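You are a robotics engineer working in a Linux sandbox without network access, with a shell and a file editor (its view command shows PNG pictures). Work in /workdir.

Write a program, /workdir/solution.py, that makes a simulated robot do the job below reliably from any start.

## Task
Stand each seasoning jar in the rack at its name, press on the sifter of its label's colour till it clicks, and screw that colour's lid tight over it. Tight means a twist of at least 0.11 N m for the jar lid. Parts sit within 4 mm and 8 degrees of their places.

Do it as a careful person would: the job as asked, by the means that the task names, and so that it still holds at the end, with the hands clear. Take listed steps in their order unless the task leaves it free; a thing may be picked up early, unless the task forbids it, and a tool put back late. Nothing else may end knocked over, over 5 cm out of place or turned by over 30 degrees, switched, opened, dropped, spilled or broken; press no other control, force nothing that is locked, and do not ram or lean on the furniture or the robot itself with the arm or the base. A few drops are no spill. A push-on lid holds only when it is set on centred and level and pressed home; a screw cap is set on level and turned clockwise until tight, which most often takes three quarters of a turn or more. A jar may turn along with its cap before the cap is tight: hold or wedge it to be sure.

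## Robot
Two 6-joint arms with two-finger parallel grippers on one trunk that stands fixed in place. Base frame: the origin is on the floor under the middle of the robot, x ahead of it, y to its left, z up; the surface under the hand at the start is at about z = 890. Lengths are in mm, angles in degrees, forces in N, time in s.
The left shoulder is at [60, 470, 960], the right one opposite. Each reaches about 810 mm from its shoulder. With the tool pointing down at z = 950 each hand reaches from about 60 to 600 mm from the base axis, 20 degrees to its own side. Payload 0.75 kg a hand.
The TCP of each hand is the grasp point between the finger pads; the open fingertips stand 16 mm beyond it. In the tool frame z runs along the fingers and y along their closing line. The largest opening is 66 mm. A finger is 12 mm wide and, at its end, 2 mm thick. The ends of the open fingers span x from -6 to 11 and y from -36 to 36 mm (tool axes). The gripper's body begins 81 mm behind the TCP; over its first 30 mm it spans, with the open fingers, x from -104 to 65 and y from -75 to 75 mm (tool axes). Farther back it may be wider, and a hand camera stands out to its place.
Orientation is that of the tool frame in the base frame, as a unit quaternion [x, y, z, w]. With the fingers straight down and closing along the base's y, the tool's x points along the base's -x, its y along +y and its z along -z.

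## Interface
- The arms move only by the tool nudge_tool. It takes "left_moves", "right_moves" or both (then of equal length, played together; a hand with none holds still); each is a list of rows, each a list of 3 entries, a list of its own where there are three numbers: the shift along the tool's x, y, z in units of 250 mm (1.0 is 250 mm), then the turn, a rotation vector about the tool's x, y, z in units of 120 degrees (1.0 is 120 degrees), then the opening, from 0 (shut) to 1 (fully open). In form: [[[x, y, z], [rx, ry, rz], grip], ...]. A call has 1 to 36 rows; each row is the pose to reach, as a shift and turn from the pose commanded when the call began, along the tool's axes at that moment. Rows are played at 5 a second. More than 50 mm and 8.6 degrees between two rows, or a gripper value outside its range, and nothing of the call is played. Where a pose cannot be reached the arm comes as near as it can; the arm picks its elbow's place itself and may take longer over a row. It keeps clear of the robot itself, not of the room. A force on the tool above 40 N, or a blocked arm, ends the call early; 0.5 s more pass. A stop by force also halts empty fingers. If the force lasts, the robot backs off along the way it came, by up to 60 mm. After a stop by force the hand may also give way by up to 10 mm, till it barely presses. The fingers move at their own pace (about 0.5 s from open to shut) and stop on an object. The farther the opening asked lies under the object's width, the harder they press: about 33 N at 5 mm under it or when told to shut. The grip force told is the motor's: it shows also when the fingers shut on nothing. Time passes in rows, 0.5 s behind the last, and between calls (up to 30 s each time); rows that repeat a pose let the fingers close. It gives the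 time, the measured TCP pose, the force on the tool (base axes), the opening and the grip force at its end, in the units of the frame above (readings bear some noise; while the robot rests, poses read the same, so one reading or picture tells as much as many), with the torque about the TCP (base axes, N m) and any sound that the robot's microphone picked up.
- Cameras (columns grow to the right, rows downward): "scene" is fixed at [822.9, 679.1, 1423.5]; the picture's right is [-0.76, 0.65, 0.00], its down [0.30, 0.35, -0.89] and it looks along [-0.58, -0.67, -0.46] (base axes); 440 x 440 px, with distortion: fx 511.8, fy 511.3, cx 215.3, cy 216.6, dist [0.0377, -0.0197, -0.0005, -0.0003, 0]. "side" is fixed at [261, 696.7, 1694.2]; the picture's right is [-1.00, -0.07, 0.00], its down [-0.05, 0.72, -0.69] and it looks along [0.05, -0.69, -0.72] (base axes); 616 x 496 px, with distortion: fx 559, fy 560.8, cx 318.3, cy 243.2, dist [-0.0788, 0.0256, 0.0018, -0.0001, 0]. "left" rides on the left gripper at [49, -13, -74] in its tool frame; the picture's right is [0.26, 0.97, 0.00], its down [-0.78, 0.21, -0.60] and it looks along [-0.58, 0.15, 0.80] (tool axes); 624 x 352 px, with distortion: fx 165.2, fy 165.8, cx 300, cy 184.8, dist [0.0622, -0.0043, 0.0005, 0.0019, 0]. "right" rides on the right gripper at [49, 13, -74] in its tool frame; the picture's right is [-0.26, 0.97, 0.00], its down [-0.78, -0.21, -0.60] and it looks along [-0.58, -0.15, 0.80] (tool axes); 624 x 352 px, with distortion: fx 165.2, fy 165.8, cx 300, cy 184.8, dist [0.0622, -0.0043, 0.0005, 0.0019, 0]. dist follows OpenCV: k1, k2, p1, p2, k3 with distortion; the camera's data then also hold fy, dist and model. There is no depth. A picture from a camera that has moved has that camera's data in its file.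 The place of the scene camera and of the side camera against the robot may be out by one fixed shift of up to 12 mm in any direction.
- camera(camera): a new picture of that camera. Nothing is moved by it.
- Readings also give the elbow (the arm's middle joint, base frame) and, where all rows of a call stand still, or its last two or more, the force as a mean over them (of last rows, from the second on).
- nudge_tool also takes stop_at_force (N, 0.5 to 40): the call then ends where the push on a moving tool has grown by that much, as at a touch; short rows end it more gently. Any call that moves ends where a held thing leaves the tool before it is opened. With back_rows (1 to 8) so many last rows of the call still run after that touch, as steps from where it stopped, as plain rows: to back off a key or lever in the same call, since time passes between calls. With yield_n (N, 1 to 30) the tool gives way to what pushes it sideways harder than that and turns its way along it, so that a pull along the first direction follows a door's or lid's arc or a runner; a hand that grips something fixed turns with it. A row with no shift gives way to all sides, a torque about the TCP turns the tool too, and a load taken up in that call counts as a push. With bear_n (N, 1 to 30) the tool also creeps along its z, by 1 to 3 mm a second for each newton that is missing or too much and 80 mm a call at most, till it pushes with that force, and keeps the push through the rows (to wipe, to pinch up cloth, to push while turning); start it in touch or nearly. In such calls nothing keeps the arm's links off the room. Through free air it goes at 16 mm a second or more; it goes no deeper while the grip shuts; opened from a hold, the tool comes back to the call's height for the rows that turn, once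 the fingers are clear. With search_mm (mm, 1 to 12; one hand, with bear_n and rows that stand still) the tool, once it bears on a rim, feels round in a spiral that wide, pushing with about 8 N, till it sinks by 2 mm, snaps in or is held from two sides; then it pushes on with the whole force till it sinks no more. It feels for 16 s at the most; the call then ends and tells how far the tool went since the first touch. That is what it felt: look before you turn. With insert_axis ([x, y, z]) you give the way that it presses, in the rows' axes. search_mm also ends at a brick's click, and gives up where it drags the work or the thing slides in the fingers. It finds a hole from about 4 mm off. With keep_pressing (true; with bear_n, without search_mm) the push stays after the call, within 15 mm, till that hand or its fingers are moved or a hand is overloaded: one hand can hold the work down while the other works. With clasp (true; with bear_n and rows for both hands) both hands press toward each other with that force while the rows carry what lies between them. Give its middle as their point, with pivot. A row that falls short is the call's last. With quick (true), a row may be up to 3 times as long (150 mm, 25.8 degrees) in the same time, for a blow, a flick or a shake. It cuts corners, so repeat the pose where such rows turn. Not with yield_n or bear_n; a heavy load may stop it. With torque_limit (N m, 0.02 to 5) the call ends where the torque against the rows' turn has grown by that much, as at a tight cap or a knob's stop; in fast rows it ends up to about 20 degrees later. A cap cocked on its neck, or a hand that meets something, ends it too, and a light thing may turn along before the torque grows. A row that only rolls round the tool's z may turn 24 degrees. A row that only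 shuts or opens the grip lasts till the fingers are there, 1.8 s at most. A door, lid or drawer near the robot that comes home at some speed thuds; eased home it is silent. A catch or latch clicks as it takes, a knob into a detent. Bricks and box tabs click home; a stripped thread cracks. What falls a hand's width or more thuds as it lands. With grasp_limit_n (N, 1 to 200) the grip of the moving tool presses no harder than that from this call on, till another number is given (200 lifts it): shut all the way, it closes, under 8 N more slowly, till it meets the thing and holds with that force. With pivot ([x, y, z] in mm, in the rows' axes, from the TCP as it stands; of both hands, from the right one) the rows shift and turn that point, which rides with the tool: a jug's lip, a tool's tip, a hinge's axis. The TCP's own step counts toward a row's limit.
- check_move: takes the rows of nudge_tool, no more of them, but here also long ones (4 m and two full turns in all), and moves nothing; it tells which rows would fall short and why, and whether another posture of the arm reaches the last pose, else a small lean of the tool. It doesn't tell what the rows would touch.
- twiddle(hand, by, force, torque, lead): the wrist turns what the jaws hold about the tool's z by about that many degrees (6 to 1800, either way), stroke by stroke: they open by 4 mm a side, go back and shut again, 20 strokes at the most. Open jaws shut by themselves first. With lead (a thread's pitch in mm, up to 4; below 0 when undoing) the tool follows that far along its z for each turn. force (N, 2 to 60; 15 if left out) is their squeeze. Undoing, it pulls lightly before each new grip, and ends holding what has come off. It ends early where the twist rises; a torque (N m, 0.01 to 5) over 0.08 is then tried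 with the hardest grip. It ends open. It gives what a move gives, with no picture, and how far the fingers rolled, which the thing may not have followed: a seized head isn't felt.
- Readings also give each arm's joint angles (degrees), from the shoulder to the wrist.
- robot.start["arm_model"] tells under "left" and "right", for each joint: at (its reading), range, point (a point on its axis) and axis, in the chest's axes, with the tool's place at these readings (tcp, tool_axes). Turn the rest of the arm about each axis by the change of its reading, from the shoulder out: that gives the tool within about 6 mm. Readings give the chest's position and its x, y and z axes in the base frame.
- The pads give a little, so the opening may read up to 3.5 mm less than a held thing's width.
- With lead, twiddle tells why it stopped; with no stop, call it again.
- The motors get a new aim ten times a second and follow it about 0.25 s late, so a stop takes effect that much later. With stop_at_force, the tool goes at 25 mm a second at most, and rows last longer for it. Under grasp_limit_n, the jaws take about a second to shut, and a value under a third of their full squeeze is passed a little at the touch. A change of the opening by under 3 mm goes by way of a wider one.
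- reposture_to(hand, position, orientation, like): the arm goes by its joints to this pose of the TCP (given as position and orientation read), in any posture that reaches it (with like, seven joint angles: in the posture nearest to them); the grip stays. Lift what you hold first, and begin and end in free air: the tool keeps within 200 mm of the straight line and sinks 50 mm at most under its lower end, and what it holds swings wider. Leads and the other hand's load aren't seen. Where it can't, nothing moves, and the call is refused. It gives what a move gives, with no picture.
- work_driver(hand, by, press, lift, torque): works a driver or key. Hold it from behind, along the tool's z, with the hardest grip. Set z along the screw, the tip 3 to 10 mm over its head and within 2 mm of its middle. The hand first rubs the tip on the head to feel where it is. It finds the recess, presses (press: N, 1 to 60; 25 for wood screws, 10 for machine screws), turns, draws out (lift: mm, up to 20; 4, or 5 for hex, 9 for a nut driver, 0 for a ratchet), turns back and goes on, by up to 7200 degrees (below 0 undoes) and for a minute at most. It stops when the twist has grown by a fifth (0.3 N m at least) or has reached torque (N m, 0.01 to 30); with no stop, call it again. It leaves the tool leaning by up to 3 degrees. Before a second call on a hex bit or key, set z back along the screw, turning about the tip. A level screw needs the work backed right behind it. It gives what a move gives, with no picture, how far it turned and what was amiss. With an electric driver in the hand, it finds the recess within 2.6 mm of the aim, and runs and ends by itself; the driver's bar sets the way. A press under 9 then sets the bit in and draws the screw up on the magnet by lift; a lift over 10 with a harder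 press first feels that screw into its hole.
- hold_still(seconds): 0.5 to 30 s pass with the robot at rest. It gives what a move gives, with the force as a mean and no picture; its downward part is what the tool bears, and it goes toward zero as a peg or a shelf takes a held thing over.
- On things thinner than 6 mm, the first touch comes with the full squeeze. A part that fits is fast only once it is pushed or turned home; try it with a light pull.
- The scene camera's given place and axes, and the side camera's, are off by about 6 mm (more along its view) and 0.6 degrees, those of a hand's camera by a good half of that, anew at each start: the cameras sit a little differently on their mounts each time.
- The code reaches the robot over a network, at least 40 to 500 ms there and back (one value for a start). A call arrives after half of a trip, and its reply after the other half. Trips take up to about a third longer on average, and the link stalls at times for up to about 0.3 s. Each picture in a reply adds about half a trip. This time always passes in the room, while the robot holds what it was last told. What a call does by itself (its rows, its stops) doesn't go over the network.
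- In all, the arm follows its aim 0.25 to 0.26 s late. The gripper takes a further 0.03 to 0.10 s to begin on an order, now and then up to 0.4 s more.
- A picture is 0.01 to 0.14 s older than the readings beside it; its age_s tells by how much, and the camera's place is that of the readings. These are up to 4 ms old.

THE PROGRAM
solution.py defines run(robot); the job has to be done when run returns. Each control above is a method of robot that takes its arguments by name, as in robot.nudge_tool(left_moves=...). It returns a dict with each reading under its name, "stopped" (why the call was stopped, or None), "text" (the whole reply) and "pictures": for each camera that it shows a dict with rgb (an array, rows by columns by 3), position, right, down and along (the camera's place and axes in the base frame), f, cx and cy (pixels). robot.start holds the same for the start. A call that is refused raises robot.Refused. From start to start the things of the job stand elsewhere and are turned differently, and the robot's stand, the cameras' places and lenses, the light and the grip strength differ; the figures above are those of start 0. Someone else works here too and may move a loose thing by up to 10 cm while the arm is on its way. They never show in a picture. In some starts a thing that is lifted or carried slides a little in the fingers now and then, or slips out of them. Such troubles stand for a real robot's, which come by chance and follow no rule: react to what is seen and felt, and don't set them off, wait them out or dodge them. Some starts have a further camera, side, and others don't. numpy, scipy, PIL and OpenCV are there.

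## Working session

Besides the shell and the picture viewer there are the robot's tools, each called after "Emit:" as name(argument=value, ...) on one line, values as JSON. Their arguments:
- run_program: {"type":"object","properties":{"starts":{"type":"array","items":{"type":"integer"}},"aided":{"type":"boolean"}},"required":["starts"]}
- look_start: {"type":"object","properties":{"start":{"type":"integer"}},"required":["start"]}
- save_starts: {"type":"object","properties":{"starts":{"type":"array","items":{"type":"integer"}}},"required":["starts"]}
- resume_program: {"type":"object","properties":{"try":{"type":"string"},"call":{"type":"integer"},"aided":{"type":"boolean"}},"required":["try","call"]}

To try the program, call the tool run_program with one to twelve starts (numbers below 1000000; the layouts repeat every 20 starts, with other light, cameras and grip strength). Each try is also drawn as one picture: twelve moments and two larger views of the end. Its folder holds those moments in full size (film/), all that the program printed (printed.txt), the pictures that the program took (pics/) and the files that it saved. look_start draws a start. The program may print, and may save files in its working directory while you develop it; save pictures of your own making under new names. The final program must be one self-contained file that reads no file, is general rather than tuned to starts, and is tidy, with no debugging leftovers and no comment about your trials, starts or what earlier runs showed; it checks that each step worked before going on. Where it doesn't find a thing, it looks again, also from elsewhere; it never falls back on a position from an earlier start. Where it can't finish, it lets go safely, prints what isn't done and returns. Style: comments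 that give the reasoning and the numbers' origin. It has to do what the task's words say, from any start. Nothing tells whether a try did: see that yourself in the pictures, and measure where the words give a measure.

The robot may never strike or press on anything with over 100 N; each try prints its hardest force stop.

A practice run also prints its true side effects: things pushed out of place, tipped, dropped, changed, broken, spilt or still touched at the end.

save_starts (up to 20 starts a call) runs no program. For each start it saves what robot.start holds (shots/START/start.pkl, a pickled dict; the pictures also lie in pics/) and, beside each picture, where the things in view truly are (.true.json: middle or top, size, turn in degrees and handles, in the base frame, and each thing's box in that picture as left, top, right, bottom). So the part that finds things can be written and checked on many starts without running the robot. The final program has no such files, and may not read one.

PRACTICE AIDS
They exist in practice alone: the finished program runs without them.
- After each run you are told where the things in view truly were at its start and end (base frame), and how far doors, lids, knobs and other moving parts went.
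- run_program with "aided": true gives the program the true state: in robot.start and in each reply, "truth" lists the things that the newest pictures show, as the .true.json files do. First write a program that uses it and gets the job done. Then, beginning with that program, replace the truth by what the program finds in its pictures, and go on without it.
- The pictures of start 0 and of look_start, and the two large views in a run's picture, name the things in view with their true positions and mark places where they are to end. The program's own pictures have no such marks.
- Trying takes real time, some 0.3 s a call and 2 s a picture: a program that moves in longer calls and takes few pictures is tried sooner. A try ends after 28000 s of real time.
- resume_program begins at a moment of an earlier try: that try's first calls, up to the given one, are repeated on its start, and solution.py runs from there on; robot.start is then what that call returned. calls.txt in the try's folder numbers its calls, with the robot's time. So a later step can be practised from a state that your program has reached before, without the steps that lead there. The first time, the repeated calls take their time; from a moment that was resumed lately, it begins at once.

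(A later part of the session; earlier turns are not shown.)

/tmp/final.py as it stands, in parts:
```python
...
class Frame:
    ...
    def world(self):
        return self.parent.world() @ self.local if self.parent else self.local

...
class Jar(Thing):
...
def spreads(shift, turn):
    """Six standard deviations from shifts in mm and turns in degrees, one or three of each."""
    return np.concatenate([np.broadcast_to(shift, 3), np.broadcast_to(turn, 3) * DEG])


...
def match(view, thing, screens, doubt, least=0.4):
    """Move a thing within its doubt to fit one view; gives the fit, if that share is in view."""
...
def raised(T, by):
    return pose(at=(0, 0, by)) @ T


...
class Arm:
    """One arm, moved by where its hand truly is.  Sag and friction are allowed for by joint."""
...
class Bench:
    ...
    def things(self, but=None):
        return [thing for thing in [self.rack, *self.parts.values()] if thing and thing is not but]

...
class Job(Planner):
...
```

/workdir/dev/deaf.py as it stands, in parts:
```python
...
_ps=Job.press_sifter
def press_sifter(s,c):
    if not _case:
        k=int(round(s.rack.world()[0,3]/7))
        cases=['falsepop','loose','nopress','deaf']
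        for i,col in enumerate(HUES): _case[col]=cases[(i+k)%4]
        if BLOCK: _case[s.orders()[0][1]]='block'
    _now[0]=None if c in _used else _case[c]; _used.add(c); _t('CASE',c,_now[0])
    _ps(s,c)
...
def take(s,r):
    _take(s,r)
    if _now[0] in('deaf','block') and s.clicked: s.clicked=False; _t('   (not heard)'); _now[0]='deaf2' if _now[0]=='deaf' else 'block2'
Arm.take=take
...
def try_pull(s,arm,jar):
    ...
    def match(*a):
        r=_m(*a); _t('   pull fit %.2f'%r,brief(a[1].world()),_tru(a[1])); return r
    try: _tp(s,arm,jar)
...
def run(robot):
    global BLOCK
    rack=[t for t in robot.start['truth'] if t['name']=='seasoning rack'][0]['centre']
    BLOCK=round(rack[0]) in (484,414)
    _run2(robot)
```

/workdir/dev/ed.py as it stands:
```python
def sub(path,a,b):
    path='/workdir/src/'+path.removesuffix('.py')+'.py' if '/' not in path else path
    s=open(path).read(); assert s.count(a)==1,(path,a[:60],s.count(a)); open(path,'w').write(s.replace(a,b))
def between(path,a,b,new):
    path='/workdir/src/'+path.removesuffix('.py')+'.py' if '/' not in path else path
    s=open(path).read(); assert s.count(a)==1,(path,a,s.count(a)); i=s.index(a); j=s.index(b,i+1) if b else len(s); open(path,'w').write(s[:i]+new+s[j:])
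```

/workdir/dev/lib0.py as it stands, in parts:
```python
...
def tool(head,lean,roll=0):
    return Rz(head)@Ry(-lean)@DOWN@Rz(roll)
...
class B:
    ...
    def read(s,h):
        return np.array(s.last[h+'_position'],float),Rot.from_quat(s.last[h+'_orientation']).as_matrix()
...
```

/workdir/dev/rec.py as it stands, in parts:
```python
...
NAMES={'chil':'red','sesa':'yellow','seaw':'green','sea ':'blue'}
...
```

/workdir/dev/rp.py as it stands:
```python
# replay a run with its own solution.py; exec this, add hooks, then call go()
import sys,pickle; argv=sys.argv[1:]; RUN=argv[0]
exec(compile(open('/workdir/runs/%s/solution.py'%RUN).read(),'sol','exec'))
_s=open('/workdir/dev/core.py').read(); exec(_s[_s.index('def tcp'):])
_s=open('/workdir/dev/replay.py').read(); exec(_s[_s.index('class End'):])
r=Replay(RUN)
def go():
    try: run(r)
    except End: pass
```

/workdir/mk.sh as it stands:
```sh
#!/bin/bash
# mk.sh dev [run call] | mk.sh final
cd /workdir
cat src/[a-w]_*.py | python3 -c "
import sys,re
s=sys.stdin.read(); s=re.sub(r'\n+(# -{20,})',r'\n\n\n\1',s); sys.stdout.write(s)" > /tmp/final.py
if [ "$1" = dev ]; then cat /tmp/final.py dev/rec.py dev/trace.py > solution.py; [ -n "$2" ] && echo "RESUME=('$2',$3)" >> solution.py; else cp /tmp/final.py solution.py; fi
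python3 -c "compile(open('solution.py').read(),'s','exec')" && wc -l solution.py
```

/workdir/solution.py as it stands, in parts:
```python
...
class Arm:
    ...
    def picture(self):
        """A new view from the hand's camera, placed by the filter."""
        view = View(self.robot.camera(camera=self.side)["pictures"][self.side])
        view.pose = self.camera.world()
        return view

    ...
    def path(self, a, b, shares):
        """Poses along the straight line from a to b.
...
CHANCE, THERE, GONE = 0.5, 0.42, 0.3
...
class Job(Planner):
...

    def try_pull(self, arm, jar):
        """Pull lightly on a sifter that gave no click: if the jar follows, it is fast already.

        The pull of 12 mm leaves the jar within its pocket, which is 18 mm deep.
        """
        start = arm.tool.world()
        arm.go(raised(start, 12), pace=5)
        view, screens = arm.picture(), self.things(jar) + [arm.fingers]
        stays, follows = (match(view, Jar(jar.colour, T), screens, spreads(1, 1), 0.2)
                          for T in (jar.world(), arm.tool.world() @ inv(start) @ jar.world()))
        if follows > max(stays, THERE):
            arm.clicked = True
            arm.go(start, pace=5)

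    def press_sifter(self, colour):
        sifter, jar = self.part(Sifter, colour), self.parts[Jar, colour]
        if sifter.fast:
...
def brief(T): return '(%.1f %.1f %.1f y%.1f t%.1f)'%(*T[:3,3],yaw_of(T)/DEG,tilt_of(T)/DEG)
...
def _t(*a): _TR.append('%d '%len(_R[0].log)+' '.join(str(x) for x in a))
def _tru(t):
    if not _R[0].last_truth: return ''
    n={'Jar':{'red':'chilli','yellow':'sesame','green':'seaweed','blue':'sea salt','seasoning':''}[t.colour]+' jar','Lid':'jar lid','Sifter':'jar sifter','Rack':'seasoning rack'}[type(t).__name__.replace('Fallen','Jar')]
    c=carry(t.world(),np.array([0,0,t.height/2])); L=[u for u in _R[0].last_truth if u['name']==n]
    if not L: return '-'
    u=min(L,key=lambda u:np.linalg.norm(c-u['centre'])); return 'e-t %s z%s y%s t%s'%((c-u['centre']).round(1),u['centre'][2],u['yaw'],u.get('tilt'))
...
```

```bash
cd /workdir; cat > dev/pl.py <<'E'
exec(open('/workdir/dev/rp.py').read())
_pic=Arm.picture; S={}
_tp3=Job.try_pull
def try_pull(s,arm,jar):
    start=arm.tool.world(); J0=jar.world().copy()
    def pic(a):
        v=_pic(a); screens=s.things(jar)+[a.fingers]; lift=(a.tool.world()-start)[2,3]
        tr=[u for u in r.last_truth if u['name'].endswith(' jar') and NAMES[u['name'][:4]]==jar.colour]
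        out=[]
        for d in (spreads((1,1,6),1),spreads((2,2,6),2),spreads((1.5,1.5,8),(1.5,1.5,1))):
            tw=Jar(jar.colour,raised(J0,lift/2)); f=match(v,tw,screens,d,0.2)
            out.append('%5.1f f%.2f'%((tw.world()-J0)[2,3],f))
        print('PULL',RUN[-3:],jar.colour[0],'hand %4.1f'%lift,'true',tr[0]['centre'][2]-939 if tr else None,'|',' | '.join(out),flush=True)
        return v
    Arm.picture=pic
    try: _tp3(s,arm,jar)
    finally: Arm.picture=_pic
Job.try_pull=try_pull
go()
E
nproc; ls runs | grep 029 | xargs -P 10 -I{} sh -c 'python3 dev/pl.py {} 2>&1 | grep -E "PULL|Error"' | sort -k7,7n
```

```text
2
PULL 253 b hand  6.8 true -27.0 |   3.4 f0.00 |   3.4 f0.00 |   3.4 f0.00
PULL 253 b hand  7.7 true -27.0 |  23.8 f0.39 |  14.7 f0.20 |  21.6 f0.43
PULL 253 b hand  9.1 true -27.0 |  16.7 f0.18 |   6.4 f0.00 |  10.9 f0.00
PULL 253 b hand 10.6 true -27.0 |  15.1 f0.13 |  13.6 f0.19 |  27.7 f0.00
PULL 253 b hand 10.8 true -27.0 |  31.6 f0.08 |  11.9 f0.09 |  25.3 f0.07
PULL 253 b hand 11.9 true -27.0 |  15.6 f-0.00 |  26.2 f0.08 |  24.5 f0.04
PULL 253 b hand 12.7 true -27.0 |  17.4 f0.24 |  14.0 f0.00 |  16.8 f0.23
PULL 252 g hand  7.9 true 0.0 |  -1.1 f0.89 |  -0.7 f0.89 |  -1.9 f0.89
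PULL 254 g hand  7.7 true 0.0 |  -2.0 f0.78 |  -3.8 f0.79 |  -3.1 f0.78
PULL 254 r hand 13.7 true 0.0 |  -0.9 f0.84 |   4.5 f0.86 |   6.1 f0.86
PULL 255 b hand  8.2 true 0.0 |  -0.2 f0.89 |  -1.0 f0.89 |  -0.8 f0.89
PULL 267 b hand 10.9 true 0.0 |  -1.0 f0.90 |  -0.9 f0.91 |  -0.9 f0.90
PULL 261 b hand  4.7 true 1.0 |  -0.1 f0.89 |   0.6 f0.89 |   0.2 f0.89
PULL 252 b hand  5.9 true 6.0 |   4.6 f0.90 |   5.2 f0.90 |   5.3 f0.90
PULL 270 r hand  7.1 true 7.0 |   6.0 f0.89 |   5.7 f0.92 |   6.5 f0.91
PULL 255 y hand  8.6 true 8.0 |   6.6 f0.89 |   5.3 f0.89 |   5.7 f0.89
PULL 261 y hand 11.0 true 11.0 |   9.9 f0.90 |  10.5 f0.89 |  10.1 f0.90
PULL 253 y hand  0.0 true 13.0 |  10.6 f0.89 |   9.9 f0.89 |  11.9 f0.89
PULL 261 r hand 13.0 true 13.0 |  11.1 f0.88 |  10.9 f0.88 |  10.9 f0.88
```

```bash
cd /workdir; sed -n '/class End/,$p' dev/replay.py | head -40; timeout 500 python3 dev/pl.py 029_start264 2>&1 | tail -8
```

```text
class End(Exception): pass
class Replay:
    class Refused(Exception): pass
    def __init__(s,run):
        D=pickle.load(open('/workdir/runs/%s/log.pkl'%run,'rb')); s.start=D['start']; s.old=D['log']; s.n=0; s.last_truth=s.start.get('truth'); s.log=[]; s.arms={}; s.last=None; s.slips=0
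        _i=Arm.__init__
        def init(a,*x): _i(a,*x); s.arms[a.side]=a
        Arm.__init__=init
    def pop(s):
        if s.n>=len(s.old): raise End()
        e=s.old[s.n]; s.n+=1; s.log.append(e)
        c=dict(e[2]); c['pictures']={k:dict(p,rgb=cv2.imdecode(p['png'],1)) for k,p in c.get('pictures',{}).items()}
        s.last_truth=c.get('truth',s.last_truth)
        if e[0]!='camera': s.last=c
        return c
    def __getattr__(s,name):
        def call(**kw):
            if s.n>=len(s.old): raise End()
            while name=='camera' and s.old[s.n][0]!=name:
                k=s.old[s.n][1]; s.slips+=1; s.arms['left' if 'left_moves' in k else 'right'].take(s.pop())
                if s.n>=len(s.old): raise End()
            if s.old[s.n][0]!=name:
                s.slips+=1
                if s.slips>400: print('lost'); raise End()
                return dict(s.last,heard=None)
            if name=='camera' and s.old[s.n][1]['camera']!=kw['camera']: print('diverged',s.n); raise End()
            return s.pop()
        return call
LAY=pickle.load(open('/workdir/dev/lay.pkl','rb'))
196 press sifter blue - the blue sifter left the fingers
diverged 204
cpu 23
```

```bash
cd /workdir; python3 - <<'E'
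import sys; sys.path.insert(0,'dev')
from ed import sub, between
between('h_job','    def try_pull(self, arm, jar):','    def press_sifter','''    def try_pull(self, arm, jar):
        """Pull lightly on a sifter that gave no click: if the jar follows, it is fast already.

        The pull of 14 mm leaves the jar within its pocket, which is 18 mm deep.  Its labels
        then tell its height to some 2 mm.
        """
        start = arm.tool.world()
        arm.go(raised(start, 14), pace=5)
        halfway = raised(jar.world(), (arm.tool.world() - start)[2, 3] / 2)
        twin, screens = Jar(jar.colour, halfway), self.things(jar) + [arm.fingers]
        fit = match(arm.picture(), twin, screens, spreads((1, 1, 6), 1), 0.2)
        if fit > CHANCE and twin.world()[2, 3] > halfway[2, 3]:
            arm.clicked = True
            arm.go(start, pace=5)

''')
sub('/workdir/dev/deaf.py',"if _now[0] in('deaf','block') and s.clicked:","if _now[0] in('deaf','block') and r.get('heard')=='snap':")
sub('/workdir/dev/deaf.py',"BLOCK=round(rack[0]) in (484,414)","BLOCK=False")
sub('/workdir/dev/deaf.py',"r=_m(*a); _t('   pull fit %.2f'%r,brief(a[1].world()),_tru(a[1])); return r","z=a[1].world()[2,3]; r=_m(*a); _t('   pull fit %.2f half %.1f margin %.1f'%(r,z-900,a[1].world()[2,3]-z),brief(a[1].world()),_tru(a[1])); return r")
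E
./mk.sh dev && cat dev/deaf.py >> solution.py
```

```text
1850 solution.py
```

Emit:
run_program(starts=[258,253,257,256,259,260,262,263,265,266], aided=true)

```text
start 258: the program ran to its end; ended at 677 s after 448 calls; force stops 0; side effects: none; picture: runs/030_start258/film.png
truly, at the start (base frame, mm): seasoning rack middle [484.0, -49.0, 904.0], turned -85.0 degrees; chilli jar middle [451.0, 155.0, 929.0], turned -82.0 degrees; sesame jar middle [487.0, 240.0, 929.0], turned -76.0 degrees; seaweed jar middle [573.0, 264.0, 929.0], turned 83.0 degrees; sea salt jar middle [380.0, 106.0, 929.0], turned -76.0 degrees; jar sifter middle [365.0, -117.0, 896.0], turned 46.0 degrees; jar lid middle [354.0, -382.0, 904.0], turned -132.0 degrees; jar sifter middle [379.0, 20.0, 896.0], turned -23.0 degrees; jar lid middle [453.0, -306.0, 904.0], turned -135.0 degrees; jar sifter middle [386.0, -192.0, 896.0], turned -58.0 degrees; jar lid middle [322.0, -291.0, 904.0], turned -138.0 degrees; jar sifter middle [365.0, -51.0, 896.0], turned 17.0 degrees; jar lid middle [445.0, -402.0, 904.0], turned 53.0 degrees; cereal bowl middle [640.0, -280.0, 921.0], turned -90.0 degrees; kitchen scale tare button middle [604.0, -145.0, 909.0], slid to -0.0 (shut 0.0, open 2.0); mug middle [630.0, -480.0, 937.0], turned 110.0 degrees
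truly, at the end (base frame, mm): seasoning rack middle [484.0, -49.0, 904.0], turned -85.0 degrees; chilli jar middle [481.0, 60.0, 939.0], turned -85.0 degrees; sesame jar middle [487.0, -13.0, 939.0], turned -85.0 degrees; seaweed jar middle [494.0, -84.0, 939.0], turned 96.0 degrees; sea salt jar middle [501.0, -157.0, 939.0], turned -85.0 degrees; jar sifter middle [481.0, 60.0, 976.0], turned 66.0 degrees; jar lid middle [354.0, -382.0, 904.0], turned -132.0 degrees; jar sifter middle [487.0, -13.0, 976.0], turned -32.0 degrees; jar lid middle [453.0, -306.0, 904.0], turned -135.0 degrees; jar sifter middle [495.0, -84.0, 976.0], turned -93.0 degrees; jar lid middle [322.0, -291.0, 904.0], turned -138.0 degrees; jar sifter middle [501.0, -157.0, 976.0], turned -4.0 degrees; jar lid middle [445.0, -402.0, 904.0], turned 53.0 degrees; mug middle [630.0, -480.0, 937.0], turned 110.0 degrees; cereal bowl middle [640.0, -280.0, 921.0], turned -90.0 degrees; cutlery drawer middle [551.0, -323.0, 750.0], slid to 0.0 (shut 0.0, open 420.0)
truly, parts that move: kitchen scale tare button slides from 0 (shut) to 2 (open) mm: -0 at the start, -0 to -0 on the way, -0 at the end; kettle switch turns from 0 (shut) to 14 (open) degrees: 0 at the start, 0 to 0 on the way, 0 at the end; kettle lid turns from 0 (shut) to 82 (open) degrees: -0 at the start, -0 to -0 on the way, -0 at the end; cutlery drawer slides from 0 (shut) to 420 (open) mm: 0 at the start, 0 to 0 on the way, 0 at the end
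317 press sifter green - (pulled unpressed)
383 press sifter yellow - (left loose)
425 press sifter red - the red sifter is not fast
cpu 30
wall {'nudge_tool': array([ 332.  ,  729.32, 1482.  ]), 'camera': array([116.  , 207.83,   0.  ])}

start 253: the program ran to its end; ended at 485 s after 367 calls; force stops 0; side effects: none; picture: runs/030_start253/film.png
truly, at the start (base frame, mm): seasoning rack middle [414.0, 49.0, 904.0], turned -95.0 degrees; chilli jar middle [419.0, 281.0, 929.0], turned 52.0 degrees; sesame jar middle [314.0, 400.0, 929.0], turned 109.0 degrees; seaweed jar middle [404.0, 402.0, 929.0], turned -39.0 degrees; sea salt jar middle [310.0, 284.0, 929.0], turned 113.0 degrees; jar sifter middle [315.0, 16.0, 896.0], turned -92.0 degrees; jar lid middle [310.0, -274.0, 904.0], turned -30.0 degrees; jar sifter middle [314.0, 206.0, 896.0], turned 58.0 degrees; jar lid middle [468.0, -185.0, 904.0], turned -140.0 degrees; jar sifter middle [302.0, -64.0, 896.0], turned -66.0 degrees; jar lid middle [319.0, -151.0, 904.0], turned -101.0 degrees; jar sifter middle [306.0, 115.0, 896.0], turned -79.0 degrees; jar lid middle [459.0, -269.0, 904.0], turned -133.0 degrees; cereal bowl middle [590.0, -130.0, 921.0], turned -90.0 degrees; kitchen scale tare button middle [554.0, 5.0, 909.0], slid to -0.0 (shut 0.0, open 2.0); mug middle [580.0, -330.0, 937.0], turned 110.0 degrees
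truly, at the end (base frame, mm): seasoning rack middle [414.0, 49.0, 904.0], turned -95.0 degrees; chilli jar middle [431.0, 156.0, 939.0], turned -5.0 degrees; sesame jar middle [424.0, 83.0, 939.0], turned 85.0 degrees; seaweed jar middle [418.0, 13.0, 939.0], turned -95.0 degrees; sea salt jar middle [412.0, -60.0, 939.0], turned 86.0 degrees; jar sifter middle [431.0, 156.0, 976.0], turned -71.0 degrees; jar lid middle [310.0, -274.0, 904.0], turned -30.0 degrees; jar sifter middle [424.0, 83.0, 976.0], turned 57.0 degrees; jar lid middle [468.0, -185.0, 904.0], turned -140.0 degrees; jar sifter middle [418.0, 13.0, 976.0], turned -50.0 degrees; jar lid middle [319.0, -151.0, 904.0], turned -101.0 degrees; jar sifter middle [412.0, -60.0, 976.0], turned -117.0 degrees; jar lid middle [459.0, -269.0, 904.0], turned -133.0 degrees; teaspoon middle [520.0, 300.0, 897.0], turned -90.0 degrees; mug middle [580.0, -330.0, 937.0], turned 110.0 degrees; kettle switch middle [614.0, 262.0, 928.0], turned to 0.0 degrees (shut 0.0, open 14.0)
truly, parts that move: kitchen scale tare button slides from 0 (shut) to 2 (open) mm: -0 at the start, -0 to -0 on the way, -0 at the end; kettle switch turns from 0 (shut) to 14 (open) degrees: 0 at the start, 0 to 0 on the way, 0 at the end; kettle lid turns from 0 (shut) to 82 (open) degrees: -0 at the start, -0 to -0 on the way, -0 at the end
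185 press sifter blue - (pulled unpressed)
261 press sifter green - (left loose)
308 press sifter yellow - the yellow sifter is not fast
cpu 40
wall {'nudge_tool': array([ 261.  ,  580.97, 1227.  ]), 'camera': array([106.  , 188.89,   0.  ])}

start 257: the program ran to its end; ended at 709 s after 450 calls; force stops 0; side effects: none; picture: runs/030_start257/film.png
truly, at the start (base frame, mm): seasoning rack middle [446.0, -22.0, 904.0], turned 90.0 degrees; chilli jar middle [435.0, 193.0, 929.0], turned 142.0 degrees; sesame jar middle [300.0, 257.0, 929.0], turned 48.0 degrees; seaweed jar middle [424.0, 312.0, 929.0], turned -84.0 degrees; sea salt jar middle [274.0, 184.0, 929.0], turned -84.0 degrees; jar sifter middle [358.0, 53.0, 896.0], turned -171.0 degrees; jar lid middle [373.0, -376.0, 904.0], turned -40.0 degrees; jar sifter middle [335.0, 137.0, 896.0], turned 105.0 degrees; jar lid middle [415.0, -230.0, 904.0], turned 89.0 degrees; jar sifter middle [306.0, -15.0, 896.0], turned 50.0 degrees; jar lid middle [318.0, -242.0, 904.0], turned -98.0 degrees; jar sifter middle [303.0, 58.0, 896.0], turned -176.0 degrees; jar lid middle [469.0, -367.0, 904.0], turned -66.0 degrees; cereal bowl middle [590.0, -180.0, 921.0], turned -90.0 degrees; mug middle [580.0, -380.0, 937.0], turned 110.0 degrees; kitchen scale tare button middle [554.0, -45.0, 909.0], slid to -0.0 (shut 0.0, open 2.0)
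truly, at the end (base frame, mm): seasoning rack middle [446.0, -22.0, 904.0], turned 90.0 degrees; chilli jar middle [438.0, -129.0, 939.0], turned 90.0 degrees; sesame jar middle [437.0, -57.0, 939.0], turned -1.0 degrees; seaweed jar middle [437.0, 15.0, 939.0], turned -90.0 degrees; sea salt jar middle [437.0, 86.0, 939.0], turned -90.0 degrees; jar sifter middle [438.0, -129.0, 976.0], turned -161.0 degrees; jar lid middle [373.0, -376.0, 904.0], turned -40.0 degrees; jar sifter middle [437.0, -57.0, 976.0], turned 89.0 degrees; jar lid middle [415.0, -230.0, 904.0], turned 89.0 degrees; jar sifter middle [437.0, 15.0, 976.0], turned 95.0 degrees; jar lid middle [318.0, -242.0, 904.0], turned -98.0 degrees; jar sifter middle [437.0, 86.0, 976.0], turned -161.0 degrees; jar lid middle [469.0, -367.0, 904.0], turned -66.0 degrees; teaspoon middle [520.0, 250.0, 897.0], turned -90.0 degrees; mug middle [580.0, -380.0, 937.0], turned 110.0 degrees; kettle switch middle [613.0, 213.0, 928.0], turned to 0.0 degrees (shut 0.0, open 14.0)
truly, parts that move: kitchen scale tare button slides from 0 (shut) to 2 (open) mm: -0 at the start, -0 to -0 on the way, -0 at the end; kettle switch turns from 0 (shut) to 14 (open) degrees: 0 at the start, 0 to 0 on the way, 0 at the end; kettle lid turns from 0 (shut) to 82 (open) degrees: -0 at the start, -0 to -0 on the way, -0 at the end
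38 rack jar red - the red jar is not where it was thought to be
278 press sifter red - the red sifter is not fast
315 press sifter yellow - (left loose)
367 press sifter green - (pulled unpressed)
407 press sifter green - the green sifter is not fast
cpu 45
wall {'nudge_tool': array([ 324.  ,  744.53, 1524.  ]), 'camera': array([126.  , 230.46,   0.  ])}

start 256: the program ran to its end; ended at 508 s after 344 calls; force stops 0; side effects: none; picture: runs/030_start256/film.png
truly, at the start (base frame, mm): seasoning rack middle [413.0, 10.0, 904.0], turned -90.0 degrees; chilli jar middle [452.0, 200.0, 929.0], turned -87.0 degrees; sesame jar middle [372.0, 305.0, 929.0], turned 86.0 degrees; seaweed jar middle [450.0, 330.0, 929.0], turned 91.0 degrees; sea salt jar middle [324.0, 230.0, 929.0], turned 136.0 degrees; jar sifter middle [309.0, -71.0, 896.0], turned -90.0 degrees; jar lid middle [372.0, -307.0, 904.0], turned -166.0 degrees; jar sifter middle [285.0, 156.0, 896.0], turned -23.0 degrees; jar lid middle [471.0, -231.0, 904.0], turned -33.0 degrees; jar sifter middle [277.0, -139.0, 896.0], turned -121.0 degrees; jar lid middle [349.0, -217.0, 904.0], turned -24.0 degrees; jar sifter middle [297.0, 41.0, 896.0], turned 170.0 degrees; jar lid middle [465.0, -317.0, 904.0], turned -173.0 degrees; cereal bowl middle [590.0, -180.0, 921.0], turned -90.0 degrees; teaspoon middle [520.0, 250.0, 897.0], turned -90.0 degrees; kitchen scale tare button middle [554.0, -45.0, 909.0], slid to -0.0 (shut 0.0, open 2.0)
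truly, at the end (base frame, mm): seasoning rack middle [413.0, 10.0, 904.0], turned -90.0 degrees; chilli jar middle [421.0, 118.0, 939.0], turned -91.0 degrees; sesame jar middle [420.0, 47.0, 939.0], turned 89.0 degrees; seaweed jar middle [420.0, -26.0, 939.0], turned 89.0 degrees; sea salt jar middle [421.0, -98.0, 939.0], turned 90.0 degrees; jar sifter middle [421.0, 118.0, 976.0], turned -72.0 degrees; jar lid middle [372.0, -307.0, 904.0], turned -166.0 degrees; jar sifter middle [420.0, 47.0, 976.0], turned -26.0 degrees; jar lid middle [471.0, -231.0, 904.0], turned -33.0 degrees; jar sifter middle [420.0, -26.0, 976.0], turned -127.0 degrees; jar lid middle [349.0, -217.0, 904.0], turned -24.0 degrees; jar sifter middle [421.0, -98.0, 976.0], turned 120.0 degrees; jar lid middle [465.0, -317.0, 904.0], turned -173.0 degrees; mug middle [580.0, -380.0, 937.0], turned 110.0 degrees; teaspoon middle [520.0, 250.0, 897.0], turned -90.0 degrees; cereal bowl middle [590.0, -180.0, 921.0], turned -90.0 degrees
truly, parts that move: kitchen scale tare button slides from 0 (shut) to 2 (open) mm: -0 at the start, -0 to -0 on the way, -0 at the end; kettle switch turns from 0 (shut) to 14 (open) degrees: 0 at the start, 0 to 0 on the way, 0 at the end; kettle lid turns from 0 (shut) to 82 (open) degrees: -0 at the start, -0 to -0 on the way, -0 at the end; cutlery drawer slides from 0 (shut) to 420 (open) mm: 0 at the start, 0 to 0 on the way, 0 at the end
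230 press sifter blue - (pulled unpressed)
280 press sifter green - (left loose)
295 press sifter yellow - the yellow sifter has been moved
cpu 25
wall {'nudge_tool': array([ 235.  ,  553.68, 1138.  ]), 'camera': array([109.  , 205.34,   0.  ])}

start 259: the program ran to its end; ended at 618 s after 445 calls; force stops 0; side effects: none; picture: runs/030_start259/film.png
truly, at the start (base frame, mm): seasoning rack middle [485.0, -17.0, 904.0], turned -88.0 degrees; chilli jar middle [505.0, 181.0, 929.0], turned -19.0 degrees; sesame jar middle [394.0, 318.0, 929.0], turned -112.0 degrees; seaweed jar middle [482.0, 294.0, 929.0], turned 133.0 degrees; sea salt jar middle [325.0, 242.0, 929.0], turned -95.0 degrees; jar sifter middle [365.0, 21.0, 896.0], turned -171.0 degrees; jar lid middle [352.0, -335.0, 904.0], turned -68.0 degrees; jar sifter middle [429.0, 202.0, 896.0], turned -107.0 degrees; jar lid middle [507.0, -232.0, 904.0], turned 38.0 degrees; jar sifter middle [378.0, -116.0, 896.0], turned 103.0 degrees; jar lid middle [370.0, -260.0, 904.0], turned 19.0 degrees; jar sifter middle [362.0, 136.0, 896.0], turned -41.0 degrees; jar lid middle [483.0, -382.0, 904.0], turned -112.0 degrees; kitchen scale tare button middle [604.0, -45.0, 909.0], slid to -0.0 (shut 0.0, open 2.0); teaspoon middle [570.0, 250.0, 897.0], turned -90.0 degrees; cereal bowl middle [640.0, -180.0, 921.0], turned -90.0 degrees
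truly, at the end (base frame, mm): seasoning rack middle [485.0, -17.0, 904.0], turned -88.0 degrees; chilli jar middle [489.0, 92.0, 939.0], turned 2.0 degrees; sesame jar middle [491.0, 20.0, 939.0], turned -180.0 degrees; seaweed jar middle [493.0, -53.0, 939.0], turned 92.0 degrees; sea salt jar middle [495.0, -125.0, 939.0], turned -179.0 degrees; jar sifter middle [489.0, 92.0, 976.0], turned -158.0 degrees; jar lid middle [352.0, -335.0, 904.0], turned -68.0 degrees; jar sifter middle [491.0, 20.0, 976.0], turned -118.0 degrees; jar lid middle [507.0, -232.0, 904.0], turned 38.0 degrees; jar sifter middle [493.0, -53.0, 976.0], turned 97.0 degrees; jar lid middle [370.0, -260.0, 904.0], turned 19.0 degrees; jar sifter middle [495.0, -125.0, 976.0], turned -69.0 degrees; jar lid middle [483.0, -382.0, 904.0], turned -112.0 degrees; teaspoon middle [570.0, 250.0, 897.0], turned -90.0 degrees; mug middle [630.0, -380.0, 937.0], turned 110.0 degrees; kettle switch middle [663.0, 212.0, 928.0], turned to 0.0 degrees (shut 0.0, open 14.0)
truly, parts that move: kitchen scale tare button slides from 0 (shut) to 2 (open) mm: -0 at the start, -0 to -0 on the way, -0 at the end; kettle switch turns from 0 (shut) to 14 (open) degrees: 0 at the start, 0 to 0 on the way, 0 at the end; kettle lid turns from 0 (shut) to 82 (open) degrees: -0 at the start, -0 to -0 on the way, -0 at the end
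261 press sifter blue - the blue sifter is not fast
342 press sifter yellow - (pulled unpressed)
429 press sifter red - (left loose)
cpu 56
wall {'nudge_tool': array([ 326.  ,  666.03, 1441.  ]), 'camera': array([119.  , 188.04,   0.  ])}

start 260: the program ran to its end; ended at 557 s after 428 calls; force stops 0; side effects: none; picture: runs/030_start260/film.png
truly, at the start (base frame, mm): seasoning rack middle [447.0, -4.0, 904.0], turned -89.0 degrees; chilli jar middle [443.0, 215.0, 929.0], turned 124.0 degrees; sesame jar middle [342.0, 308.0, 929.0], turned 76.0 degrees; seaweed jar middle [440.0, 344.0, 929.0], turned 161.0 degrees; sea salt jar middle [308.0, 219.0, 929.0], turned 67.0 degrees; jar sifter middle [344.0, -75.0, 896.0], turned -99.0 degrees; jar lid middle [351.0, -388.0, 904.0], turned 124.0 degrees; jar sifter middle [350.0, 134.0, 896.0], turned 35.0 degrees; jar lid middle [466.0, -209.0, 904.0], turned -31.0 degrees; jar sifter middle [327.0, -150.0, 896.0], turned 1.0 degrees; jar lid middle [342.0, -243.0, 904.0], turned 75.0 degrees; jar sifter middle [339.0, 0.0, 896.0], turned 7.0 degrees; jar lid middle [428.0, -314.0, 904.0], turned 103.0 degrees; kitchen scale tare button middle [554.0, -45.0, 909.0], slid to -0.0 (shut 0.0, open 2.0); teaspoon middle [520.0, 250.0, 897.0], turned -90.0 degrees; cereal bowl middle [590.0, -180.0, 921.0], turned -90.0 degrees
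truly, at the end (base frame, mm): seasoning rack middle [447.0, -4.0, 904.0], turned -89.0 degrees; chilli jar middle [453.0, 104.0, 939.0], turned 91.0 degrees; sesame jar middle [453.0, 33.0, 939.0], turned 91.0 degrees; seaweed jar middle [455.0, -39.0, 939.0], turned 91.0 degrees; sea salt jar middle [457.0, -112.0, 939.0], turned 1.0 degrees; jar sifter middle [453.0, 104.0, 976.0], turned -73.0 degrees; jar lid middle [351.0, -388.0, 904.0], turned 124.0 degrees; jar sifter middle [453.0, 33.0, 976.0], turned 36.0 degrees; jar lid middle [466.0, -209.0, 904.0], turned -31.0 degrees; jar sifter middle [455.0, -39.0, 976.0], turned -4.0 degrees; jar lid middle [342.0, -243.0, 904.0], turned 75.0 degrees; jar sifter middle [457.0, -112.0, 976.0], turned -15.0 degrees; jar lid middle [428.0, -314.0, 904.0], turned 103.0 degrees; teaspoon middle [520.0, 250.0, 897.0], turned -90.0 degrees; mug middle [580.0, -380.0, 937.0], turned 110.0 degrees; kettle switch middle [613.0, 213.0, 928.0], turned to 0.0 degrees (shut 0.0, open 14.0)
truly, parts that move: kitchen scale tare button slides from 0 (shut) to 2 (open) mm: -0 at the start, -0 to -0 on the way, -0 at the end; kettle switch turns from 0 (shut) to 14 (open) degrees: 0 at the start, 0 to 0 on the way, 0 at the end; kettle lid turns from 0 (shut) to 82 (open) degrees: -0 at the start, -0 to -0 on the way, -0 at the end
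77 rack jar green - the green jar is not where it was thought to be
260 press sifter blue - (left loose)
291 press sifter green - the green sifter is not fast
395 press sifter red - (pulled unpressed)
cpu 44
wall {'nudge_tool': array([ 302.  ,  591.81, 1388.  ]), 'camera': array([126.  , 191.21,   0.  ])}

start 262: the program ran to its end; ended at 576 s after 405 calls; force stops 0; side effects: none; picture: runs/030_start262/film.png
truly, at the start (base frame, mm): seasoning rack middle [425.0, 107.0, 904.0], turned -94.0 degrees; chilli jar middle [442.0, 314.0, 929.0], turned 29.0 degrees; sesame jar middle [327.0, 404.0, 929.0], turned -127.0 degrees; seaweed jar middle [513.0, 417.0, 929.0], turned -164.0 degrees; sea salt jar middle [323.0, 333.0, 929.0], turned -92.0 degrees; jar sifter middle [338.0, 68.0, 896.0], turned 88.0 degrees; jar lid middle [342.0, -216.0, 904.0], turned 57.0 degrees; jar sifter middle [321.0, 137.0, 896.0], turned -128.0 degrees; jar lid middle [474.0, -111.0, 904.0], turned -72.0 degrees; jar sifter middle [293.0, -70.0, 896.0], turned -68.0 degrees; jar lid middle [375.0, -101.0, 904.0], turned 88.0 degrees; jar sifter middle [324.0, 5.0, 896.0], turned -167.0 degrees; jar lid middle [367.0, -328.0, 904.0], turned -157.0 degrees; kitchen scale tare button middle [554.0, 5.0, 909.0], slid to -0.0 (shut 0.0, open 2.0); cereal bowl middle [590.0, -130.0, 921.0], turned -90.0 degrees; teaspoon middle [520.0, 300.0, 897.0], turned -90.0 degrees
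truly, at the end (base frame, mm): seasoning rack middle [425.0, 107.0, 904.0], turned -94.0 degrees; chilli jar middle [441.0, 214.0, 939.0], turned -4.0 degrees; sesame jar middle [434.0, 143.0, 939.0], turned 176.0 degrees; seaweed jar middle [429.0, 70.0, 939.0], turned 176.0 degrees; sea salt jar middle [425.0, -1.0, 939.0], turned -94.0 degrees; jar sifter middle [441.0, 214.0, 976.0], turned 103.0 degrees; jar lid middle [342.0, -216.0, 904.0], turned 57.0 degrees; jar sifter middle [434.0, 143.0, 976.0], turned -119.0 degrees; jar lid middle [474.0, -111.0, 904.0], turned -72.0 degrees; jar sifter middle [429.0, 70.0, 976.0], turned -29.0 degrees; jar lid middle [375.0, -101.0, 904.0], turned 88.0 degrees; jar sifter middle [425.0, -1.0, 976.0], turned -177.0 degrees; jar lid middle [367.0, -328.0, 904.0], turned -157.0 degrees; teaspoon middle [520.0, 300.0, 897.0], turned -90.0 degrees; mug middle [580.0, -330.0, 937.0], turned 110.0 degrees; kettle switch middle [614.0, 262.0, 928.0], turned to 0.0 degrees (shut 0.0, open 14.0)
truly, parts that move: kitchen scale tare button slides from 0 (shut) to 2 (open) mm: -0 at the start, -0 to -0 on the way, -0 at the end; kettle switch turns from 0 (shut) to 14 (open) degrees: 0 at the start, 0 to 0 on the way, 0 at the end; kettle lid turns from 0 (shut) to 82 (open) degrees: -0 at the start, -0 to -0 on the way, -0 at the end
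72 rack jar blue - the blue jar has been moved
304 press sifter green - (pulled unpressed)
353 press sifter yellow - (left loose)
387 press sifter red - the red sifter is not fast
cpu 33
wall {'nudge_tool': array([ 275.  ,  584.64, 1434.  ]), 'camera': array([130.  , 215.49,   0.  ])}

start 263: the program ran to its end; ended at 434 s after 350 calls; force stops 0; side effects: none; picture: runs/030_start263/film.png
truly, at the start (base frame, mm): seasoning rack middle [457.0, -38.0, 904.0], turned -90.0 degrees; chilli jar middle [446.0, 195.0, 929.0], turned -54.0 degrees; sesame jar middle [382.0, 300.0, 929.0], turned 111.0 degrees; seaweed jar middle [463.0, 311.0, 929.0], turned 119.0 degrees; sea salt jar middle [348.0, 174.0, 929.0], turned -117.0 degrees; jar sifter middle [370.0, -80.0, 896.0], turned -92.0 degrees; jar lid middle [477.0, -452.0, 904.0], turned -146.0 degrees; jar sifter middle [364.0, 80.0, 896.0], turned -115.0 degrees; jar lid middle [501.0, -237.0, 904.0], turned 34.0 degrees; jar sifter middle [353.0, -146.0, 896.0], turned -79.0 degrees; jar lid middle [407.0, -235.0, 904.0], turned 110.0 degrees; jar sifter middle [352.0, -9.0, 896.0], turned 171.0 degrees; jar lid middle [412.0, -339.0, 904.0], turned 147.0 degrees; teaspoon middle [570.0, 200.0, 897.0], turned -90.0 degrees; kitchen scale tare button middle [604.0, -95.0, 909.0], slid to -0.0 (shut 0.0, open 2.0); cereal bowl middle [640.0, -230.0, 921.0], turned -90.0 degrees
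truly, at the end (base frame, mm): seasoning rack middle [457.0, -39.0, 904.0], turned -90.0 degrees; chilli jar middle [463.0, 70.0, 939.0], turned -90.0 degrees; sesame jar middle [464.0, -2.0, 939.0], turned 91.0 degrees; seaweed jar middle [466.0, -75.0, 939.0], turned 91.0 degrees; sea salt jar middle [465.0, -147.0, 939.0], turned -180.0 degrees; jar sifter middle [463.0, 70.0, 976.0], turned -81.0 degrees; jar lid middle [477.0, -452.0, 904.0], turned -146.0 degrees; jar sifter middle [464.0, -2.0, 976.0], turned -120.0 degrees; jar lid middle [501.0, -237.0, 904.0], turned 34.0 degrees; jar sifter middle [466.0, -75.0, 976.0], turned -83.0 degrees; jar lid middle [407.0, -235.0, 904.0], turned 110.0 degrees; jar sifter middle [465.0, -147.0, 976.0], turned 142.0 degrees; jar lid middle [412.0, -339.0, 904.0], turned 147.0 degrees; mug middle [630.0, -430.0, 937.0], turned 110.0 degrees; teaspoon middle [570.0, 200.0, 897.0], turned -90.0 degrees; cereal bowl middle [640.0, -230.0, 921.0], turned -90.0 degrees
truly, parts that move: kitchen scale tare button slides from 0 (shut) to 2 (open) mm: -0 at the start, -0 to -0 on the way, -0 at the end; kettle switch turns from 0 (shut) to 14 (open) degrees: 0 at the start, 0 to 0 on the way, 0 at the end; kettle lid turns from 0 (shut) to 82 (open) degrees: -0 at the start, -0 to -0 on the way, -0 at the end
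212 press sifter blue - (pulled unpressed)
263 press sifter green - (left loose)
301 press sifter yellow - the yellow sifter is not fast
cpu 29
wall {'nudge_tool': array([ 246.  ,  498.62, 1240.  ]), 'camera': array([104.  , 172.44,   0.  ])}

start 265: the program ran to its end; ended at 1020 s after 613 calls; force stops 0; side effects: none; picture: runs/030_start265/film.png
truly, at the start (base frame, mm): seasoning rack middle [547.0, 55.0, 904.0], turned -88.0 degrees; chilli jar middle [492.0, 309.0, 929.0], turned 21.0 degrees; sesame jar middle [415.0, 383.0, 929.0], turned 132.0 degrees; seaweed jar middle [536.0, 402.0, 929.0], turned 37.0 degrees; sea salt jar middle [407.0, 247.0, 929.0], turned -171.0 degrees; jar sifter middle [404.0, 19.0, 896.0], turned -157.0 degrees; jar lid middle [414.0, -300.0, 904.0], turned -156.0 degrees; jar sifter middle [416.0, 172.0, 896.0], turned -60.0 degrees; jar lid middle [563.0, -144.0, 904.0], turned -12.0 degrees; jar sifter middle [462.0, -40.0, 896.0], turned -174.0 degrees; jar lid middle [451.0, -161.0, 904.0], turned 142.0 degrees; jar sifter middle [400.0, 114.0, 896.0], turned 90.0 degrees; jar lid middle [561.0, -292.0, 904.0], turned 91.0 degrees; teaspoon middle [620.0, 300.0, 897.0], turned -90.0 degrees; kitchen scale tare button middle [654.0, 5.0, 909.0], slid to -0.0 (shut 0.0, open 2.0)
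truly, at the end (base frame, mm): seasoning rack middle [547.0, 55.0, 904.0], turned -88.0 degrees; chilli jar middle [551.0, 164.0, 939.0], turned 2.0 degrees; sesame jar middle [553.0, 91.0, 939.0], turned 92.0 degrees; seaweed jar middle [556.0, 20.0, 939.0], turned 2.0 degrees; sea salt jar middle [558.0, -52.0, 939.0], turned -179.0 degrees; jar sifter middle [551.0, 164.0, 976.0], turned -136.0 degrees; jar lid middle [414.0, -300.0, 904.0], turned -156.0 degrees; jar sifter middle [553.0, 91.0, 976.0], turned -58.0 degrees; jar lid middle [615.0, -199.0, 904.0], turned -14.0 degrees; jar sifter middle [556.0, 20.0, 976.0], turned -169.0 degrees; jar lid middle [451.0, -161.0, 904.0], turned 142.0 degrees; jar sifter middle [558.0, -52.0, 976.0], turned 56.0 degrees; jar lid middle [561.0, -292.0, 904.0], turned 91.0 degrees; teaspoon middle [620.0, 300.0, 897.0], turned -90.0 degrees; mug middle [680.0, -330.0, 937.0], turned 110.0 degrees
truly, parts that move: kitchen scale tare button slides from 0 (shut) to 2 (open) mm: -0 at the start, -0 to -0 on the way, -0 at the end; kettle switch turns from 0 (shut) to 14 (open) degrees: 0 at the start, 0 to 0 on the way, 0 at the end; kettle lid turns from 0 (shut) to 82 (open) degrees: -0 at the start, -0 to -0 on the way, -0 at the end
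45 rack jar blue - the blue jar left the fingers
158 rack jar blue - the blue jar does not fit the seasoning rack
263 rack jar yellow - the yellow jar left the fingers
418 press sifter blue - (pulled unpressed)
525 press sifter green - (left loose)
557 press sifter yellow - the yellow sifter is not fast
cpu 46
wall {'nudge_tool': array([ 450.  ,  990.91, 2042.  ]), 'camera': array([163.  , 285.74,   0.  ])}

start 266: the program ran to its end; ended at 475 s after 392 calls; force stops 0; side effects: none; picture: runs/030_start266/film.png
truly, at the start (base frame, mm): seasoning rack middle [445.0, 9.0, 904.0], turned 88.0 degrees; chilli jar middle [425.0, 240.0, 929.0], turned -89.0 degrees; sesame jar middle [302.0, 360.0, 929.0], turned 113.0 degrees; seaweed jar middle [415.0, 316.0, 929.0], turned -83.0 degrees; sea salt jar middle [322.0, 242.0, 929.0], turned 139.0 degrees; jar sifter middle [286.0, -15.0, 896.0], turned 57.0 degrees; jar lid middle [337.0, -323.0, 904.0], turned -179.0 degrees; jar sifter middle [317.0, 154.0, 896.0], turned -75.0 degrees; jar lid middle [432.0, -220.0, 904.0], turned 21.0 degrees; jar sifter middle [352.0, -70.0, 896.0], turned -116.0 degrees; jar lid middle [300.0, -176.0, 904.0], turned 157.0 degrees; jar sifter middle [353.0, 51.0, 896.0], turned -180.0 degrees; jar lid middle [424.0, -341.0, 904.0], turned 67.0 degrees; cereal bowl middle [590.0, -180.0, 921.0], turned -90.0 degrees; kitchen scale tare button middle [554.0, -45.0, 909.0], slid to -0.0 (shut 0.0, open 2.0); teaspoon middle [520.0, 250.0, 897.0], turned -90.0 degrees
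truly, at the end (base frame, mm): seasoning rack middle [445.0, 9.0, 904.0], turned 88.0 degrees; chilli jar middle [434.0, -98.0, 939.0], turned -92.0 degrees; sesame jar middle [435.0, -26.0, 939.0], turned 88.0 degrees; seaweed jar middle [438.0, 45.0, 939.0], turned -93.0 degrees; sea salt jar middle [441.0, 118.0, 939.0], turned 178.0 degrees; jar sifter middle [434.0, -98.0, 976.0], turned 39.0 degrees; jar lid middle [337.0, -323.0, 904.0], turned -179.0 degrees; jar sifter middle [435.0, -26.0, 976.0], turned -77.0 degrees; jar lid middle [432.0, -220.0, 904.0], turned 21.0 degrees; jar sifter middle [438.0, 45.0, 976.0], turned -78.0 degrees; jar lid middle [300.0, -176.0, 904.0], turned 157.0 degrees; jar sifter middle [441.0, 118.0, 976.0], turned -166.0 degrees; jar lid middle [424.0, -341.0, 904.0], turned 67.0 degrees; teaspoon middle [520.0, 250.0, 897.0], turned -90.0 degrees; mug middle [580.0, -380.0, 937.0], turned 110.0 degrees; kettle switch middle [613.0, 213.0, 928.0], turned to 0.0 degrees (shut 0.0, open 14.0)
truly, parts that move: kitchen scale tare button slides from 0 (shut) to 2 (open) mm: -0 at the start, -0 to -0 on the way, -0 at the end; kettle switch turns from 0 (shut) to 14 (open) degrees: 0 at the start, 0 to 0 on the way, 0 at the end; kettle lid turns from 0 (shut) to 82 (open) degrees: -0 at the start, -0 to -0 on the way, -0 at the end; cutlery drawer slides from 0 (shut) to 420 (open) mm: 0 at the start, 0 to 0 on the way, 0 at the end
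237 press sifter red - the red sifter is not fast
279 press sifter yellow - (left loose)
325 press sifter green - (pulled unpressed)
cpu 31
wall {'nudge_tool': array([ 280.  ,  565.37, 1321.  ]), 'camera': array([112.  , 170.21,   0.  ])}
```

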